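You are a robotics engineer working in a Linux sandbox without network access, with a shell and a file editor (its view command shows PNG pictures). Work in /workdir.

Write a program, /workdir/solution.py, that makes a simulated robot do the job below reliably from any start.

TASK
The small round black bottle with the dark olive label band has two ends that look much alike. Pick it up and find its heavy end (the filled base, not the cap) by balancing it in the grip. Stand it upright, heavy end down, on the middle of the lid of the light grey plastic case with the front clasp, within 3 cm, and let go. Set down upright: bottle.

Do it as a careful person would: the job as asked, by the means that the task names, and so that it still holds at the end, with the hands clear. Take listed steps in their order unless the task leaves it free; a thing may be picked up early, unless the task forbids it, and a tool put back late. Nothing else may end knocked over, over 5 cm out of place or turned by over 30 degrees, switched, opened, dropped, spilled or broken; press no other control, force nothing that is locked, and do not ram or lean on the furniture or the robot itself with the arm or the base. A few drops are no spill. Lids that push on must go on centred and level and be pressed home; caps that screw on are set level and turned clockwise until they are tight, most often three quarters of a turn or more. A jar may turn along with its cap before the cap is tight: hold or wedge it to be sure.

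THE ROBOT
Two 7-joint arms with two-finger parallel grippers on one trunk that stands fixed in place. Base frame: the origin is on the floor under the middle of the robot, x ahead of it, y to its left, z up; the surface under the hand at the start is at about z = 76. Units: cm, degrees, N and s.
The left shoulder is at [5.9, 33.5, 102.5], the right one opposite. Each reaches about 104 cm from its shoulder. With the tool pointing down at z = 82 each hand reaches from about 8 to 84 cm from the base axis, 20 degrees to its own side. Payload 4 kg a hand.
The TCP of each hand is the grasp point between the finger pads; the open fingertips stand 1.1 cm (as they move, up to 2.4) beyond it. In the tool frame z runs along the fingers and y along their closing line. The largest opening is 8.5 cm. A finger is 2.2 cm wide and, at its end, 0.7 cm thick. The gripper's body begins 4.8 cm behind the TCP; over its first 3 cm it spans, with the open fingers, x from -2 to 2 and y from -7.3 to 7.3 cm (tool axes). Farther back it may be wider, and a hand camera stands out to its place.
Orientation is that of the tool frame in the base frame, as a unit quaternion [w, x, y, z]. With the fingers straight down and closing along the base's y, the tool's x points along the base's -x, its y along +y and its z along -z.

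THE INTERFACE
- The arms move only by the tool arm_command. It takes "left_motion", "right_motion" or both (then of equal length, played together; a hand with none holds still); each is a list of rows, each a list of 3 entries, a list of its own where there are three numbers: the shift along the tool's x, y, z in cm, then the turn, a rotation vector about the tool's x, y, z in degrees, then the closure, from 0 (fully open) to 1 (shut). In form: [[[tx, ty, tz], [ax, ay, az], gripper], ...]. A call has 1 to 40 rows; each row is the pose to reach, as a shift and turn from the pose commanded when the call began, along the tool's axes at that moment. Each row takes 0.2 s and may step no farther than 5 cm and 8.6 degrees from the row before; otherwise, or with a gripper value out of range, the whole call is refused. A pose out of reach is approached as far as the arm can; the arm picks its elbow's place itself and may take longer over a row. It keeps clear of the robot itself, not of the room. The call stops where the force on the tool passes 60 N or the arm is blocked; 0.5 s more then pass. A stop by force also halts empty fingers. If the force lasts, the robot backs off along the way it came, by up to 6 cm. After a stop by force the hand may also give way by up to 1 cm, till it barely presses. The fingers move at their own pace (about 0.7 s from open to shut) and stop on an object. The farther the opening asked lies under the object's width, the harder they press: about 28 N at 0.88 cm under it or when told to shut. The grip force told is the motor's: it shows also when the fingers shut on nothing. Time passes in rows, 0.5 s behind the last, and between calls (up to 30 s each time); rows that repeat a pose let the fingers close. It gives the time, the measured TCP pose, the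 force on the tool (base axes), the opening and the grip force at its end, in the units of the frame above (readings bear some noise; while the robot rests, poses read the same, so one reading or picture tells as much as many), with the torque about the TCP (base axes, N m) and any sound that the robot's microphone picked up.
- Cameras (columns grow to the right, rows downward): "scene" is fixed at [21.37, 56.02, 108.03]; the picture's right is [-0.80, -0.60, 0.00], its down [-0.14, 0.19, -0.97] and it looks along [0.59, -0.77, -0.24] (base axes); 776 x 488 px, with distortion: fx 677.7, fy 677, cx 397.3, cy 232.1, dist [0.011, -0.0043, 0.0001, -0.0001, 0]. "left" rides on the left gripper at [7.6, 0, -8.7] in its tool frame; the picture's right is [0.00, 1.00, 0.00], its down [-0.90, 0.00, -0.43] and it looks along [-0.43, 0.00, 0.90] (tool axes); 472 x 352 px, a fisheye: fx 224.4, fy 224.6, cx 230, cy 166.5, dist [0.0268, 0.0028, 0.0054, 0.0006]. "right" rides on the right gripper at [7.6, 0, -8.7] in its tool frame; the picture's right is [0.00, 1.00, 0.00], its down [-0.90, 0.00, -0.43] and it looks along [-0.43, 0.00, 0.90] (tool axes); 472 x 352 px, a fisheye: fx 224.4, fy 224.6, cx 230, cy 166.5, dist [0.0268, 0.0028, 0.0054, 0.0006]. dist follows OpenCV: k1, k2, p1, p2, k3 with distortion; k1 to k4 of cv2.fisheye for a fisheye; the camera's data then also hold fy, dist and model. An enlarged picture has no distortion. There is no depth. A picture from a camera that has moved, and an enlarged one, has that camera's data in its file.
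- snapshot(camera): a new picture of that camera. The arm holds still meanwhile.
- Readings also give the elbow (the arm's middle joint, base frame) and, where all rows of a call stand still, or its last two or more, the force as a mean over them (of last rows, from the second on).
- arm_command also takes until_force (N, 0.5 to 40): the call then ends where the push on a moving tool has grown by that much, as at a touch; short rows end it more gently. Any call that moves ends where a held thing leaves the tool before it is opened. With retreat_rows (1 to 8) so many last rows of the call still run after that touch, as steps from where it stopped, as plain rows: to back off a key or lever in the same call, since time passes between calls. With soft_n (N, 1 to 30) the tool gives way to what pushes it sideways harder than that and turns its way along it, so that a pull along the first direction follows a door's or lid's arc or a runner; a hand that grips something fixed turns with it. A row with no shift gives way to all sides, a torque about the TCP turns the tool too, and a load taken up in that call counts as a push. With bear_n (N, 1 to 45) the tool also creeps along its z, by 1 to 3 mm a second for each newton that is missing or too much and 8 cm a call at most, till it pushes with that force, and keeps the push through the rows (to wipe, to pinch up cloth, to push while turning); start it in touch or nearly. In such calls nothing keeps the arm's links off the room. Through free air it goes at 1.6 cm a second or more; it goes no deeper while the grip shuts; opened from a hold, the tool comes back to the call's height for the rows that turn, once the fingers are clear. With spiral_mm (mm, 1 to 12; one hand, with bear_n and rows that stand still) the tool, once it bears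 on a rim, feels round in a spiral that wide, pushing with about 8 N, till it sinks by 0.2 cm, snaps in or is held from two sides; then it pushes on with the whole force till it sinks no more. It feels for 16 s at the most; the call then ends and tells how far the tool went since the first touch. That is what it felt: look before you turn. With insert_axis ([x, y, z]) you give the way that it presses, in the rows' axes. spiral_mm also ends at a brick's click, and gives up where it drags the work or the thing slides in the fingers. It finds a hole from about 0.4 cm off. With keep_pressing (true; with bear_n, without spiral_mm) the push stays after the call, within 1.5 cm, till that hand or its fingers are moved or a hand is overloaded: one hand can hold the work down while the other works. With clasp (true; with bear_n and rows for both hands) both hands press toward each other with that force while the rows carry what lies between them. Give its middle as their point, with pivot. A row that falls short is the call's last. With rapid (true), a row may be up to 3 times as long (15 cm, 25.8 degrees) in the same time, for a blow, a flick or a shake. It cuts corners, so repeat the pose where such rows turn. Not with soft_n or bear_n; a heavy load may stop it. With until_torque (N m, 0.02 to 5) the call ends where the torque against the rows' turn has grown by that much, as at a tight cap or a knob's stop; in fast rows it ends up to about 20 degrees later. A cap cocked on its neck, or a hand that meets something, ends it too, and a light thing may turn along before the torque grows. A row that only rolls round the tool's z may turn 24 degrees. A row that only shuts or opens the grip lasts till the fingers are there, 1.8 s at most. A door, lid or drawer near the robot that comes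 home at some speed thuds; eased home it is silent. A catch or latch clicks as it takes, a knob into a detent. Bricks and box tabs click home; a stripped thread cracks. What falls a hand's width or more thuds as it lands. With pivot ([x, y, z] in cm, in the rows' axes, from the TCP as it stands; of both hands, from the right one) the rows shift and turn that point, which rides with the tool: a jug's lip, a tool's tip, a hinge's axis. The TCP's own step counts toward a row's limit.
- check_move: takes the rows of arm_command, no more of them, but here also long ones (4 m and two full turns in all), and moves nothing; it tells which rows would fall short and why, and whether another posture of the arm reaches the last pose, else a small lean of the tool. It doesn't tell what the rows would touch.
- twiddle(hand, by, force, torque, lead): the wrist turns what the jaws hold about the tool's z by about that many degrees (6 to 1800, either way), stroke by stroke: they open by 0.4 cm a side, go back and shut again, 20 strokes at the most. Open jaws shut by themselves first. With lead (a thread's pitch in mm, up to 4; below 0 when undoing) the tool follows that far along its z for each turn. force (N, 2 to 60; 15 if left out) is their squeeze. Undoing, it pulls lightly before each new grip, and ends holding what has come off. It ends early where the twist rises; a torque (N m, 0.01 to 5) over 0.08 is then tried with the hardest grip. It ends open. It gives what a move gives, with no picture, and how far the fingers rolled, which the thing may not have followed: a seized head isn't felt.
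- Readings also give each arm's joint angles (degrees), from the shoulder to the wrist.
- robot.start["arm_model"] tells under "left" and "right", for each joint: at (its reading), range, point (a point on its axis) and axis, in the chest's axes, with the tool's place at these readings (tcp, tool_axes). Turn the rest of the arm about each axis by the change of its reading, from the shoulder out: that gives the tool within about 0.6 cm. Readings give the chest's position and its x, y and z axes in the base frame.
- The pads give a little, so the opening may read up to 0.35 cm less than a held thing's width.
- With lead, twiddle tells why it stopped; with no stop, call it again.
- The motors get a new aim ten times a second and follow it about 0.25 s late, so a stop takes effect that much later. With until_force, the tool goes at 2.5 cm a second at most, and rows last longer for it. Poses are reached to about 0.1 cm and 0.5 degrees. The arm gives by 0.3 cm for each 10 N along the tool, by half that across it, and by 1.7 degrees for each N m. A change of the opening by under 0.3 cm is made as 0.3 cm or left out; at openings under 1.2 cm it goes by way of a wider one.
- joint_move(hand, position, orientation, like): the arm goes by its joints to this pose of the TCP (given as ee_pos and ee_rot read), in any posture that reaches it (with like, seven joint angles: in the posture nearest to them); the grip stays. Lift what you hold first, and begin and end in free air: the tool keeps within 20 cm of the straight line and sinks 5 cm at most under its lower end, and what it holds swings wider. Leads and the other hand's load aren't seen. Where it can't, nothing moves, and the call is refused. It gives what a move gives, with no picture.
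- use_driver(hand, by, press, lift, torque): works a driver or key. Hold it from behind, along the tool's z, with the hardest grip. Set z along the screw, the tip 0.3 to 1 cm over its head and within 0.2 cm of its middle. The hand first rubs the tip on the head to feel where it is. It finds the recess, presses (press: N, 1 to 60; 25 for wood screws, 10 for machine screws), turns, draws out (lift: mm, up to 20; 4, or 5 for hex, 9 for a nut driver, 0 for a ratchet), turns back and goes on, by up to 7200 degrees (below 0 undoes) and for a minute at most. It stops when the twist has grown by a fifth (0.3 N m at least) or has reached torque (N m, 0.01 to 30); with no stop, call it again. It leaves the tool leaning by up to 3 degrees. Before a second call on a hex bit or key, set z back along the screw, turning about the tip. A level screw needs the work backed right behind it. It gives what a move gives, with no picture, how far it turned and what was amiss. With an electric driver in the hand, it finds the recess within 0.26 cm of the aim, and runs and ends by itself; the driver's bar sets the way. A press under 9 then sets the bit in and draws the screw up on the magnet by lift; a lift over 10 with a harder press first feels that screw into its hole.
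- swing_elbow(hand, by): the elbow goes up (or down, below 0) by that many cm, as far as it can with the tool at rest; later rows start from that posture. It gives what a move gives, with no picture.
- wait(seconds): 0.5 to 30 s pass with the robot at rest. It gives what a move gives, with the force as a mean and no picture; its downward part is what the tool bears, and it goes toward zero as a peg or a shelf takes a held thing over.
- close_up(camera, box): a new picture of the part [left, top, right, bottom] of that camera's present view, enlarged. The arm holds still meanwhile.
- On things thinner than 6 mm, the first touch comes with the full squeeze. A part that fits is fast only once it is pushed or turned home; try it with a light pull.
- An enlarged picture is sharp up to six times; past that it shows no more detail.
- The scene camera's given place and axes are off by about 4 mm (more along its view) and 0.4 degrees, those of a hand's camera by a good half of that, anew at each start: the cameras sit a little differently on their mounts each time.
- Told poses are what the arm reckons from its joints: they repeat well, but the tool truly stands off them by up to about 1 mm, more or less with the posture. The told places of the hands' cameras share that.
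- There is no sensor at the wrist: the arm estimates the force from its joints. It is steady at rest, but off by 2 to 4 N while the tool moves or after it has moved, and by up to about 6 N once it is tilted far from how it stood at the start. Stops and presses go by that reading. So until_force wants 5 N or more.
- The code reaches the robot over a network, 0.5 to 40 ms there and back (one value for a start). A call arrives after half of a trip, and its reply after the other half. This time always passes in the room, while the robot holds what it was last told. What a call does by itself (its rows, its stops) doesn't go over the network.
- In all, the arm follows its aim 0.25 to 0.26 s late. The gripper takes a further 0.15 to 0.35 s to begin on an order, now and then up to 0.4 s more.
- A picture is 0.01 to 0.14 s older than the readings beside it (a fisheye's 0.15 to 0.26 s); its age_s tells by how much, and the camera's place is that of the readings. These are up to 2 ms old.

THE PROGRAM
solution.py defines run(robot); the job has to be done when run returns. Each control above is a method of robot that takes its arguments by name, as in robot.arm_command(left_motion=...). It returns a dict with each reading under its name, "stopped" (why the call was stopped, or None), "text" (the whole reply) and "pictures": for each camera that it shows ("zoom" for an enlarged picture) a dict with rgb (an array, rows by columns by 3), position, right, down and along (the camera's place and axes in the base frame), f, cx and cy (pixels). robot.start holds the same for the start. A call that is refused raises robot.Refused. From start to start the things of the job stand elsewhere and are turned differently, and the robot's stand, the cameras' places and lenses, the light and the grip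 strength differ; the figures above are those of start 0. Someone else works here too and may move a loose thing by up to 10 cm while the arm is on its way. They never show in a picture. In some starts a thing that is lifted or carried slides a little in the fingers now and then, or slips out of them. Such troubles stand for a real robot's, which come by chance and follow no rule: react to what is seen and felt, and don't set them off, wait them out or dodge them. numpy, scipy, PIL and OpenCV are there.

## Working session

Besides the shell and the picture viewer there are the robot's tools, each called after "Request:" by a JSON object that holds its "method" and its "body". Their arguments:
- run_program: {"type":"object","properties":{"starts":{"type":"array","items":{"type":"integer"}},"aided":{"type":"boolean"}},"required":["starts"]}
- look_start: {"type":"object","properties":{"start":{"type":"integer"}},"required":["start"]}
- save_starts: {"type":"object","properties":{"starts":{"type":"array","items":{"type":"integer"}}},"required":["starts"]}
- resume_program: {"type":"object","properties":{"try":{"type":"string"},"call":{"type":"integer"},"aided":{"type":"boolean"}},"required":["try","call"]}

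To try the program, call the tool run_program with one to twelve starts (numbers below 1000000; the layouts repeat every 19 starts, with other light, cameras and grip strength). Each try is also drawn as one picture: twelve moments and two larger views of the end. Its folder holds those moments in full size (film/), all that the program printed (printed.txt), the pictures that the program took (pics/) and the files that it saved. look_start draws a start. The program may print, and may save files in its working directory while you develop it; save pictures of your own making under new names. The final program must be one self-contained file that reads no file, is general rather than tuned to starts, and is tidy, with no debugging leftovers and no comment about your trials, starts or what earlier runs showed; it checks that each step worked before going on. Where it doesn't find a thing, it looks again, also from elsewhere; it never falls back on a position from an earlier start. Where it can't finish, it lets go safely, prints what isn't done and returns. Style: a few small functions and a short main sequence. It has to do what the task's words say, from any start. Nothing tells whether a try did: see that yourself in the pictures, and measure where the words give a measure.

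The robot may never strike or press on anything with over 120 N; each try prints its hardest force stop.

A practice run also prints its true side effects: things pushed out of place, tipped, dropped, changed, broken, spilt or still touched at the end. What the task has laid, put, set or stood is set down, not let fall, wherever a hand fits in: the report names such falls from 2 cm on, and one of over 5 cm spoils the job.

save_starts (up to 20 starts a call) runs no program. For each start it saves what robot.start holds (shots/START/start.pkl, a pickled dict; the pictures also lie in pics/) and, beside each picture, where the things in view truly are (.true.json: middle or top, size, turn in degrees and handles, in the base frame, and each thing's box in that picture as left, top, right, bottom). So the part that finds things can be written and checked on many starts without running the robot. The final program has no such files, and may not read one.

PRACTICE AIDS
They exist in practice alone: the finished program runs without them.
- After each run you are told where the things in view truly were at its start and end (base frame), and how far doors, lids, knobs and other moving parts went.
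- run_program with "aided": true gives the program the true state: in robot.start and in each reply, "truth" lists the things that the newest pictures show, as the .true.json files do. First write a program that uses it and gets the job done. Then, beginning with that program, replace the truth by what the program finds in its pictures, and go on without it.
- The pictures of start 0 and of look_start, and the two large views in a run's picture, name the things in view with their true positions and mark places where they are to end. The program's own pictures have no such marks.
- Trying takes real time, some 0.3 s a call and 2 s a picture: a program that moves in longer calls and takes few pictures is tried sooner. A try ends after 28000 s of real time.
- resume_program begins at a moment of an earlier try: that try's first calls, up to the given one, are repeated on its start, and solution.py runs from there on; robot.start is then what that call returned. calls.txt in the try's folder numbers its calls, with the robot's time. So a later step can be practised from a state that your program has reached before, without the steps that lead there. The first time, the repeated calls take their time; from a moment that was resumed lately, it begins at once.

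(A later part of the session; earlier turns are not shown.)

Request:
{"method": "run_program", "body": {"starts": [86,87,88,89,90,91,92,93,94,95]}}

```text
start 86: the program ran to its end; ended at 372 s after 455 calls; force stops 0; side effects: none; picture: runs/050_start86/film.png
truly, at the start (base frame, cm): flux bottle middle [68.1, -11.6, 77.6], turned -93.0 degrees; socket set case middle [69.0, 8.4, 78.0], turned 141.0 degrees; flux bottle cap middle [66.5, -11.5, 77.7], turned -93.0 degrees; desk display middle [77.0, -12.0, 81.0], turned -91.0 degrees; extension cord middle [87.0, -20.3, 76.4]
truly, at the end (base frame, cm): flux bottle middle [69.3, 8.0, 82.0], turned 137.0 degrees; socket set case middle [69.0, 8.4, 78.0], turned 141.0 degrees; flux bottle cap middle [69.3, 8.0, 83.6], turned 137.0 degrees; desk display middle [77.0, -12.0, 81.0], turned -91.0 degrees; black patch cable middle [83.3, 49.1, 76.3]
truly, parts that move: wire stripper handle turns from 0 (shut) to 18 (open) degrees: 0 at the start, 0 to 0 on the way, 0 at the end; first plate screw turns from 1080 (shut) to 0 (open) degrees: 1080 at the start, 1080 to 1080 on the way, 1080 at the end; spinner wheel turns from 0 (shut) to 360 (open) degrees: -0 at the start, -0 to -0 on the way, -0 at the end; clamp strap slides from 2 (shut) to 0 (open) mm: 0.1 at the start, 0.1 to 0.1 on the way, 0.1 at the end; near clamp screw turns from 720 (shut) to 0 (open) degrees: 0 at the start, 0 to 0 on the way, 0 at the end; white dimmer knob turns from 0 (shut) to 300 (open) degrees: 0 at the start, 0 to 0 on the way, 0 at the end; far clamp screw turns from 720 (shut) to 0 (open) degrees: 0 at the start, 0 to 0 on the way, 0 at the end
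Pinched -1.2 cm from the middle, hold 1.7 N: swung by -22 degrees.
Pinched +1.3 cm from the middle, hold 2.4 N: swung by -3 degrees.
Pinched -1.4 cm from the middle, hold 2.5 N: swung by -24 degrees.
Pinched +1.1 cm from the middle, hold 2.2 N: swung by +0 degrees.
Pinched -1.1 cm from the middle, hold 1.9 N: swung by -9 degrees.
Pinched +1.2 cm from the middle, hold 2.2 N: swung by +2 degrees.
Pinched -1.2 cm from the middle, hold 2.5 N: swung by -3 degrees.
Pinched +1.5 cm from the middle, hold 2.6 N: swung by +3 degrees.
Pinched -1.3 cm from the middle, hold 1.8 N: swung by -21 degrees.
Pinched +1.7 cm from the middle, hold 2.7 N: swung by +0 degrees.
Done: the bottle stands on its heavy end in the middle of the lid.

start 87: the program ran to its end; ended at 424 s after 527 calls; force stops 0; side effects: none; picture: runs/050_start87/film.png
truly, at the start (base frame, cm): flux bottle middle [73.1, -11.6, 77.6], turned -93.0 degrees; socket set case middle [76.9, 8.2, 78.0], turned 159.0 degrees; flux bottle cap middle [71.5, -11.5, 77.7], turned -93.0 degrees; desk display middle [82.0, -12.0, 81.0], turned -91.0 degrees; extension cord middle [92.0, -20.3, 76.4]
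truly, at the end (base frame, cm): flux bottle middle [77.0, 7.9, 82.0], turned 133.0 degrees; socket set case middle [76.9, 8.2, 78.0], turned 159.0 degrees; flux bottle cap middle [77.0, 7.9, 83.6], turned 133.0 degrees; desk display middle [82.0, -12.0, 81.0], turned -91.0 degrees
truly, parts that move: wire stripper handle turns from 0 (shut) to 18 (open) degrees: 0 at the start, 0 to 0 on the way, 0 at the end; first plate screw turns from 1080 (shut) to 0 (open) degrees: 1080 at the start, 1080 to 1080 on the way, 1080 at the end; spinner wheel turns from 0 (shut) to 360 (open) degrees: -0 at the start, -0 to -0 on the way, -0 at the end; clamp strap slides from 2 (shut) to 0 (open) mm: 0.1 at the start, 0.1 to 0.1 on the way, 0.1 at the end; near clamp screw turns from 720 (shut) to 0 (open) degrees: 0 at the start, 0 to 0 on the way, 0 at the end; white dimmer knob turns from 0 (shut) to 300 (open) degrees: 0 at the start, 0 to 0 on the way, 0 at the end
Pinched -0.8 cm from the middle, hold 0.7 N: swung by -20 degrees.
Pinched +0.9 cm from the middle, hold 1.2 N: swung by +0 degrees.
Pinched -0.6 cm from the middle, hold 1.0 N: swung by -28 degrees.
Pinched +0.8 cm from the middle, hold 0.4 N: swung by +18 degrees.
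Pinched -0.7 cm from the middle, hold 0.7 N: swung by -26 degrees.
Pinched +1.1 cm from the middle, hold 1.5 N: swung by -2 degrees.
Pinched -0.6 cm from the middle, hold 0.6 N: swung by -28 degrees.
Pinched +1.2 cm from the middle, hold 1.8 N: swung by -2 degrees.
Pinched -1.0 cm from the middle, hold 1.3 N: swung by -3 degrees.
Pinched +1.5 cm from the middle, hold 1.8 N: swung by +16 degrees.
Pinched -1.0 cm from the middle, hold 1.6 N: swung by -4 degrees.
Pinched +1.4 cm from the middle, hold 1.8 N: swung by -2 degrees.
Pinched -0.8 cm from the middle, hold 1.3 N: swung by -18 degrees.
Pinched +1.2 cm from the middle, hold 1.3 N: swung by +2 degrees.
Pinched -1.0 cm from the middle, hold 1.2 N: swung by -21 degrees.
Pinched +1.0 cm from the middle, hold 1.4 N: swung by +2 degrees.
Done: the bottle stands on its heavy end in the middle of the lid.

start 88: the program ran to its end; ended at 417 s after 487 calls; force stops 0; side effects: none; picture: runs/050_start88/film.png
truly, at the start (base frame, cm): flux bottle middle [68.1, -6.6, 77.6], turned -93.0 degrees; socket set case middle [72.2, 14.3, 78.0], turned -101.0 degrees; flux bottle cap middle [66.5, -6.5, 77.7], turned -93.0 degrees; desk display middle [77.0, -7.0, 81.0], turned -91.0 degrees; loyalty card middle [87.4, 31.4, 76.0], turned -101.0 degrees; black patch cable middle [83.3, 54.1, 76.3]; white dimmer knob middle [94.2, 22.6, 81.4], turned to 0.0 degrees (shut 0.0, open 300.0); mounting screw middle [89.3, 14.7, 76.3], turned 6.0 degrees; plastic vial middle [91.3, 40.8, 76.4], turned -86.0 degrees; screw bag middle [89.5, 13.9, 76.5], its own corners [[84.8, 12.5, 76.5], [90.9, 9.2, 76.4], [94.0, 15.1, 76.5], [88.1, 18.3, 76.6]], 100% lying open; white dimmer middle [94.2, 22.6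, 79.3], turned -82.0 degrees; extension cord middle [87.0, -15.3, 76.4]; mounting screw middle [89.7, 13.7, 76.3], turned 13.0 degrees; narrow screw tin lid middle [96.7, 36.6, 83.4], turned -90.0 degrees
truly, at the end (base frame, cm): flux bottle middle [72.2, 14.1, 82.0], turned 139.0 degrees; socket set case middle [72.2, 14.3, 78.0], turned -101.0 degrees; flux bottle cap middle [72.2, 14.1, 83.6], turned 139.0 degrees; desk display middle [77.0, -7.0, 81.0], turned -91.0 degrees; extension cord middle [87.0, -15.3, 76.4]
truly, parts that move: white dimmer knob turns from 0 (shut) to 300 (open) degrees: 0 at the start, 0 to 0 on the way, 0 at the end; near clamp screw turns from 720 (shut) to 0 (open) degrees: 0 at the start, 0 to 0 on the way, 0 at the end; wire stripper handle turns from 0 (shut) to 18 (open) degrees: 0 at the start, 0 to 0 on the way, 0 at the end; clamp strap slides from 2 (shut) to 0 (open) mm: 0.1 at the start, 0.1 to 0.1 on the way, 0.1 at the end; far clamp screw turns from 720 (shut) to 0 (open) degrees: 0 at the start, 0 to 0 on the way, 0 at the end
Pinched -1.1 cm from the middle, hold 2.0 N: swung by -2 degrees.
Pinched +1.2 cm from the middle, hold 1.6 N: swung by +2 degrees.
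Pinched -1.7 cm from the middle, hold 2.0 N: swung by -21 degrees.
Pinched +1.7 cm from the middle, hold 2.0 N: swung by +12 degrees.
Pinched -1.7 cm from the middle, hold 2.5 N: swung by -21 degrees.
Pinched +1.4 cm from the middle, hold 2.2 N: swung by +2 degrees.
Pinched -1.7 cm from the middle, hold 2.4 N: swung by -18 degrees.
Pinched +1.3 cm from the middle, hold 2.3 N: swung by -3 degrees.
Pinched -1.3 cm from the middle, hold 2.2 N: swung by -22 degrees.
Pinched +1.5 cm from the middle, hold 2.2 N: swung by +2 degrees.
Pinched -1.4 cm from the middle, hold 2.0 N: swung by -22 degrees.
Pinched +1.6 cm from the middle, hold 2.3 N: swung by -2 degrees.
Done: the bottle stands on its heavy end in the middle of the lid.

start 89: the program ran to its end; ended at 337 s after 421 calls; force stops 0; side effects: none; picture: runs/050_start89/film.png
truly, at the start (base frame, cm): flux bottle middle [73.1, -6.6, 77.6], turned -93.0 degrees; socket set case middle [76.8, 13.5, 78.0], turned -14.0 degrees; flux bottle cap middle [71.5, -6.5, 77.7], turned -93.0 degrees; desk display middle [82.0, -7.0, 81.0], turned -91.0 degrees
truly, at the end (base frame, cm): flux bottle middle [77.2, 13.3, 82.0], turned 136.0 degrees; socket set case middle [76.8, 13.5, 78.0], turned -14.0 degrees; flux bottle cap middle [77.2, 13.3, 83.6], turned 136.0 degrees; desk display middle [82.0, -7.0, 81.0], turned -91.0 degrees
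truly, parts that move: wire stripper handle turns from 0 (shut) to 18 (open) degrees: 0 at the start, 0 to 0 on the way, 0 at the end; spinner wheel turns from 0 (shut) to 360 (open) degrees: -0 at the start, -0 to -0 on the way, -0 at the end; clamp strap slides from 2 (shut) to 0 (open) mm: 0.1 at the start, 0.1 to 0.1 on the way, 0.1 at the end; near clamp screw turns from 720 (shut) to 0 (open) degrees: 0 at the start, 0 to 0 on the way, 0 at the end; white dimmer knob turns from 0 (shut) to 300 (open) degrees: 0 at the start, 0 to 0 on the way, 0 at the end; far clamp screw turns from 720 (shut) to 0 (open) degrees: 0 at the start, 0 to 0 on the way, 0 at the end
Pinched -1.1 cm from the middle, hold 1.9 N: swung by -2 degrees.
Pinched +1.2 cm from the middle, hold 1.5 N: swung by +0 degrees.
Pinched -1.2 cm from the middle, hold 1.6 N: swung by -21 degrees.
Pinched +1.1 cm from the middle, hold 1.6 N: swung by -2 degrees.
Pinched -1.5 cm from the middle, hold 1.7 N: swung by -22 degrees.
Pinched +1.6 cm from the middle, hold 1.9 N: swung by +0 degrees.
Pinched -1.4 cm from the middle, hold 1.7 N: swung by -22 degrees.
Pinched +1.7 cm from the middle, hold 2.0 N: swung by +8 degrees.
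Pinched -1.3 cm from the middle, hold 1.9 N: swung by -2 degrees.
Pinched +1.8 cm from the middle, hold 1.9 N: swung by -3 degrees.
Pinched -1.8 cm from the middle, hold 2.0 N: swung by -8 degrees.
Pinched +1.7 cm from the middle, hold 2.0 N: swung by -2 degrees.
Done: the bottle stands on its heavy end in the middle of the lid.

start 90: the program ran to its end; ended at 198 s after 239 calls; force stops 0; side effects: none; picture: runs/050_start90/film.png
truly, at the start (base frame, cm): flux bottle middle [73.1, -11.6, 77.6], turned -93.0 degrees; socket set case middle [74.5, 10.5, 78.0], turned 10.0 degrees; flux bottle cap middle [71.5, -11.5, 77.7], turned -93.0 degrees; desk display middle [82.0, -12.0, 81.0], turned -91.0 degrees
truly, at the end (base frame, cm): flux bottle middle [74.1, 9.9, 82.0], turned 135.0 degrees; socket set case middle [74.5, 10.5, 78.0], turned 10.0 degrees; flux bottle cap middle [74.1, 9.9, 83.6], turned 135.0 degrees; desk display middle [82.0, -12.0, 81.0], turned -91.0 degrees
truly, parts that move: near clamp screw turns from 720 (shut) to 0 (open) degrees: 0 at the start, 0 to 0 on the way, 0 at the end; wire stripper handle turns from 0 (shut) to 18 (open) degrees: 0 at the start, 0 to 0 on the way, 0 at the end; clamp strap slides from 2 (shut) to 0 (open) mm: 0.1 at the start, 0.1 to 0.1 on the way, 0.1 at the end; white dimmer knob turns from 0 (shut) to 300 (open) degrees: 0 at the start, 0 to 0 on the way, 0 at the end; far clamp screw turns from 720 (shut) to 0 (open) degrees: 0 at the start, 0 to 0 on the way, 0 at the end
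Pinched -0.6 cm from the middle, hold 0.8 N: swung by -28 degrees.
Pinched +0.6 cm from the middle, hold 1.1 N: swung by -2 degrees.
Pinched -0.6 cm from the middle, hold 0.8 N: swung by -16 degrees.
Pinched +0.6 cm from the middle, hold 0.6 N: swung by +0 degrees.
Pinched -0.6 cm from the middle, hold 0.9 N: swung by -20 degrees.
Pinched +0.6 cm from the middle, hold 0.3 N: swung by -2 degrees.
Done: the bottle stands on its heavy end in the middle of the lid.

start 91: the program ran to its end; ended at 223 s after 277 calls; force stops 0; side effects: none; picture: runs/050_start91/film.png
truly, at the start (base frame, cm): flux bottle middle [73.1, -6.6, 77.6], turned -93.0 degrees; socket set case middle [74.5, 13.4, 78.0], turned 120.0 degrees; flux bottle cap middle [71.5, -6.5, 77.7], turned -93.0 degrees; desk display middle [82.0, -7.0, 81.0], turned -91.0 degrees
truly, at the end (base frame, cm): flux bottle middle [74.8, 12.9, 82.0], turned 138.0 degrees; socket set case middle [74.5, 13.4, 78.0], turned 120.0 degrees; flux bottle cap middle [74.8, 12.9, 83.6], turned 138.0 degrees; desk display middle [82.0, -7.0, 81.0], turned -91.0 degrees
truly, parts that move: near clamp screw turns from 720 (shut) to 0 (open) degrees: 0 at the start, 0 to 0 on the way, 0 at the end; wire stripper handle turns from 0 (shut) to 18 (open) degrees: 0 at the start, 0 to 0 on the way, 0 at the end; clamp strap slides from 2 (shut) to 0 (open) mm: 0.1 at the start, 0.1 to 0.1 on the way, 0.1 at the end; white dimmer knob turns from 0 (shut) to 300 (open) degrees: 0 at the start, 0 to 0 on the way, 0 at the end; far clamp screw turns from 720 (shut) to 0 (open) degrees: 0 at the start, 0 to 0 on the way, 0 at the end
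Pinched -0.6 cm from the middle, hold 1.0 N: swung by -10 degrees.
Pinched +0.6 cm from the middle, hold 1.4 N: swung by -3 degrees.
Pinched -0.6 cm from the middle, hold 0.4 N: swung by -27 degrees.
Pinched +0.8 cm from the middle, hold 0.8 N: swung by +2 degrees.
Pinched -0.6 cm from the middle, hold 1.0 N: swung by -14 degrees.
Pinched +0.6 cm from the middle, hold 0.8 N: swung by +3 degrees.
Pinched -0.9 cm from the middle, hold 1.9 N: swung by -2 degrees.
Pinched +0.6 cm from the middle, hold 0.6 N: swung by +2 degrees.
Done: the bottle stands on its heavy end in the middle of the lid.

start 92: the program ran to its end; ended at 240 s after 293 calls; force stops 0; side effects: none; picture: runs/050_start92/film.png
truly, at the start (base frame, cm): flux bottle middle [63.1, -16.6, 77.6], turned -93.0 degrees; socket set case middle [68.6, 4.4, 78.0], turned -81.0 degrees; flux bottle cap middle [61.5, -16.5, 77.7], turned -93.0 degrees; desk display middle [72.0, -17.0, 81.0], turned -91.0 degrees; loyalty card middle [82.4, 21.4, 76.0], turned -101.0 degrees; mounting screw middle [84.3, 4.7, 76.3], turned 6.0 degrees; screw bag middle [84.5, 3.9, 76.5], its own corners [[79.8, 2.5, 76.5], [85.9, -0.8, 76.4], [89.0, 5.1, 76.5], [83.1, 8.3, 76.6]], 100% lying open; white dimmer knob middle [89.2, 12.6, 81.4], turned to 0.0 degrees (shut 0.0, open 300.0); mounting screw middle [84.7, 3.7, 76.3], turned 13.0 degrees; white dimmer middle [89.2, 12.6, 79.3], turned -82.0 degrees; mounting screw middle [85.2, 2.8, 76.2], turned 18.0 degrees; extension cord middle [82.0, -25.3, 76.4]; white metal box middle [89.3, 11.8, 78.0], turned -82.0 degrees; plastic vial middle [86.3, 30.9, 76.4], turned -86.0 degrees; near clamp screw middle [89.0, 5.8, 78.7], turned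 to 0.0 degrees (shut 720.0, open 0.0); black patch cable middle [78.3, 44.1, 76.3]
truly, at the end (base frame, cm): flux bottle middle [68.6, 4.0, 82.0], turned 135.0 degrees; socket set case middle [68.6, 4.4, 78.0], turned -81.0 degrees; flux bottle cap middle [68.6, 4.0, 83.6], turned 135.0 degrees; desk display middle [72.0, -17.0, 81.0], turned -91.0 degrees; black patch cable middle [78.3, 44.1, 76.3]; screw bag middle [84.5, 3.9, 76.5], its own corners [[79.8, 2.5, 76.5], [85.9, -0.8, 76.4], [89.0, 5.1, 76.5], [83.1, 8.3, 76.6]], 100% lying open; mounting screw middle [84.3, 4.7, 76.3], turned 6.0 degrees; mounting screw middle [84.7, 3.7, 76.3], turned 13.0 degrees; mounting screw middle [85.2, 2.8, 76.2], turned 18.0 degrees; extension cord middle [86.0, -11.6, 76.6]; extension cord middle [82.0, -25.3, 76.4]; near clamp screw middle [89.0, 5.8, 78.7], turned to 0.0 degrees (shut 720.0, open 0.0); long screwdriver middle [92.4, -2.0, 77.1], turned 67.0 degrees
truly, parts that move: white dimmer knob turns from 0 (shut) to 300 (open) degrees: 0 at the start, 0 to 0 on the way, 0 at the end; near clamp screw turns from 720 (shut) to 0 (open) degrees: 0 at the start, 0 to 0 on the way, 0 at the end; wire stripper handle turns from 0 (shut) to 18 (open) degrees: 0 at the start, 0 to 0 on the way, 0 at the end; clamp strap slides from 2 (shut) to 0 (open) mm: 0.1 at the start, 0.1 to 0.1 on the way, 0.1 at the end; second plate screw turns from 1080 (shut) to 0 (open) degrees: 1080 at the start, 1080 to 1080 on the way, 1080 at the end; far clamp screw turns from 720 (shut) to 0 (open) degrees: 0 at the start, 0 to 0 on the way, 0 at the end
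Pinched -1.2 cm from the middle, hold 1.6 N: swung by -9 degrees.
Pinched +1.1 cm from the middle, hold 2.0 N: swung by +3 degrees.
Pinched -0.6 cm from the middle, hold 1.3 N: swung by -21 degrees.
Pinched +1.0 cm from the middle, hold 1.7 N: swung by -2 degrees.
Pinched -0.8 cm from the middle, hold 0.9 N: swung by -22 degrees.
Pinched +0.9 cm from the middle, hold 1.6 N: swung by +0 degrees.
Pinched -0.6 cm from the middle, hold 1.2 N: swung by -27 degrees.
Done: the bottle stands on its heavy end in the middle of the lid.

start 93: the program ran to its end; ended at 206 s after 255 calls; force stops 0; side effects: none; picture: runs/050_start93/film.png
truly, at the start (base frame, cm): flux bottle middle [73.1, -6.6, 77.6], turned -93.0 degrees; socket set case middle [73.7, 15.5, 78.0], turned -84.0 degrees; flux bottle cap middle [71.5, -6.5, 77.7], turned -93.0 degrees; desk display middle [82.0, -7.0, 81.0], turned -91.0 degrees; loyalty card middle [92.4, 31.4, 76.0], turned -101.0 degrees; extension cord middle [92.0, -15.3, 76.4]
truly, at the end (base frame, cm): flux bottle middle [73.5, 14.4, 82.0], turned 138.0 degrees; socket set case middle [73.7, 15.5, 78.0], turned -84.0 degrees; flux bottle cap middle [73.5, 14.4, 83.6], turned 138.0 degrees; desk display middle [82.0, -7.0, 81.0], turned -91.0 degrees
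truly, parts that move: wire stripper handle turns from 0 (shut) to 18 (open) degrees: 0 at the start, 0 to 0 on the way, 0 at the end; spinner wheel turns from 0 (shut) to 360 (open) degrees: -0 at the start, -0 to -0 on the way, -0 at the end; clamp strap slides from 2 (shut) to 0 (open) mm: 0.1 at the start, 0.1 to 0.1 on the way, 0.1 at the end; near clamp screw turns from 720 (shut) to 0 (open) degrees: 0 at the start, 0 to 0 on the way, 0 at the end; white dimmer knob turns from 0 (shut) to 300 (open) degrees: 0 at the start, 0 to 0 on the way, 0 at the end; far clamp screw turns from 720 (shut) to 0 (open) degrees: 0 at the start, 0 to 0 on the way, 0 at the end
Pinched -0.9 cm from the middle, hold 1.2 N: swung by -6 degrees.
Pinched +0.6 cm from the middle, hold 1.3 N: swung by -2 degrees.
Pinched -0.7 cm from the middle, hold 0.7 N: swung by -24 degrees.
Pinched +0.8 cm from the middle, hold 0.5 N: swung by +3 degrees.
Pinched -0.6 cm from the middle, hold 0.7 N: swung by -24 degrees.
Pinched +0.6 cm from the middle, hold 0.6 N: swung by +3 degrees.
Pinched -0.6 cm from the middle, hold 0.5 N: swung by -24 degrees.
Pinched +0.6 cm from the middle, hold 0.5 N: swung by +0 degrees.
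Done: the bottle stands on its heavy end in the middle of the lid.

start 94: the program ran to its end; ended at 303 s after 363 calls; force stops 0; side effects: none; picture: runs/050_start94/film.png
truly, at the start (base frame, cm): flux bottle middle [73.1, -11.6, 77.6], turned -93.0 degrees; socket set case middle [75.6, 11.3, 78.0], turned 19.0 degrees; flux bottle cap middle [71.5, -11.5, 77.7], turned -93.0 degrees; desk display middle [82.0, -12.0, 81.0], turned -91.0 degrees
truly, at the end (base frame, cm): flux bottle middle [75.7, 10.8, 82.0], turned 136.0 degrees; socket set case middle [75.6, 11.3, 78.0], turned 19.0 degrees; flux bottle cap middle [75.7, 10.8, 83.6], turned 136.0 degrees; desk display middle [82.0, -12.0, 81.0], turned -91.0 degrees
truly, parts that move: near clamp screw turns from 720 (shut) to 0 (open) degrees: 0 at the start, 0 to 0 on the way, 0 at the end; wire stripper handle turns from 0 (shut) to 18 (open) degrees: 0 at the start, 0 to 0 on the way, 0 at the end; clamp strap slides from 2 (shut) to 0 (open) mm: 0.1 at the start, 0.1 to 0.1 on the way, 0.1 at the end; far clamp screw turns from 720 (shut) to 0 (open) degrees: 0 at the start, 0 to 0 on the way, 0 at the end; white dimmer knob turns from 0 (shut) to 300 (open) degrees: 0 at the start, 0 to 0 on the way, 0 at the end
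Pinched -1.5 cm from the middle, hold 2.6 N: swung by -2 degrees.
Pinched +1.6 cm from the middle, hold 1.9 N: swung by -2 degrees.
Pinched -1.6 cm from the middle, hold 1.9 N: swung by -18 degrees.
Pinched +1.6 cm from the middle, hold 2.3 N: swung by -2 degrees.
Pinched -1.7 cm from the middle, hold 1.8 N: swung by -22 degrees.
Pinched +1.7 cm from the middle, hold 1.7 N: swung by -2 degrees.
Pinched -1.7 cm from the middle, hold 1.8 N: swung by -22 degrees.
Pinched +1.7 cm from the middle, hold 2.0 N: swung by +0 degrees.
Pinched -1.7 cm from the middle, hold 2.1 N: swung by -20 degrees.
Done: the bottle stands on its heavy end in the middle of the lid.

start 95: the program ran to its end; ended at 330 s after 427 calls; force stops 0; side effects: none; picture: runs/050_start95/film.png
truly, at the start (base frame, cm): flux bottle middle [68.1, -6.6, 77.6], turned -93.0 degrees; socket set case middle [72.8, 14.0, 78.0], turned -79.0 degrees; flux bottle cap middle [66.5, -6.5, 77.7], turned -93.0 degrees; desk display middle [77.0, -7.0, 81.0], turned -91.0 degrees; extension cord middle [87.0, -15.3, 76.4]
truly, at the end (base frame, cm): flux bottle middle [72.5, 13.1, 82.0], turned 138.0 degrees; socket set case middle [72.8, 14.0, 78.0], turned -79.0 degrees; flux bottle cap middle [72.5, 13.1, 83.6], turned 138.0 degrees; desk display middle [77.0, -7.0, 81.0], turned -91.0 degrees; extension cord middle [87.0, -15.3, 76.4]
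truly, parts that move: near clamp screw turns from 720 (shut) to 0 (open) degrees: 0 at the start, 0 to 0 on the way, 0 at the end; wire stripper handle turns from 0 (shut) to 18 (open) degrees: 0 at the start, 0 to 0 on the way, 0 at the end; clamp strap slides from 2 (shut) to 0 (open) mm: 0.1 at the start, 0.1 to 0.1 on the way, 0.1 at the end; white dimmer knob turns from 0 (shut) to 300 (open) degrees: 0 at the start, 0 to 0 on the way, 0 at the end; first plate screw turns from 1080 (shut) to 0 (open) degrees: 1080 at the start, 1080 to 1080 on the way, 1080 at the end; far clamp screw turns from 720 (shut) to 0 (open) degrees: 0 at the start, 0 to 0 on the way, 0 at the end
Pinched -0.9 cm from the middle, hold 1.5 N: swung by -12 degrees.
Pinched +0.6 cm from the middle, hold 1.2 N: swung by +2 degrees.
Pinched -0.6 cm from the middle, hold 1.2 N: swung by -26 degrees.
Pinched +0.7 cm from the middle, hold 0.3 N: swung by +12 degrees.
Pinched -0.7 cm from the middle, hold 0.8 N: swung by -24 degrees.
Pinched +0.6 cm from the middle, hold 0.3 N: swung by +20 degrees.
Pinched -0.6 cm from the middle, hold 1.1 N: swung by -30 degrees.
Pinched +0.6 cm from the middle, hold 0.4 N: swung by +8 degrees.
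Pinched -0.6 cm from the middle, hold 0.9 N: swung by -28 degrees.
Pinched +0.6 cm from the middle, hold 1.2 N: swung by -2 degrees.
Pinched -0.6 cm from the middle, hold 0.7 N: swung by -27 degrees.
Pinched +0.6 cm from the middle, hold 1.3 N: swung by +0 degrees.
Pinched -0.7 cm from the middle, hold 0.9 N: swung by -28 degrees.
Pinched +0.5 cm from the middle, hold 1.0 N: swung by +0 degrees.
Done: the bottle stands on its heavy end in the middle of the lid.
```

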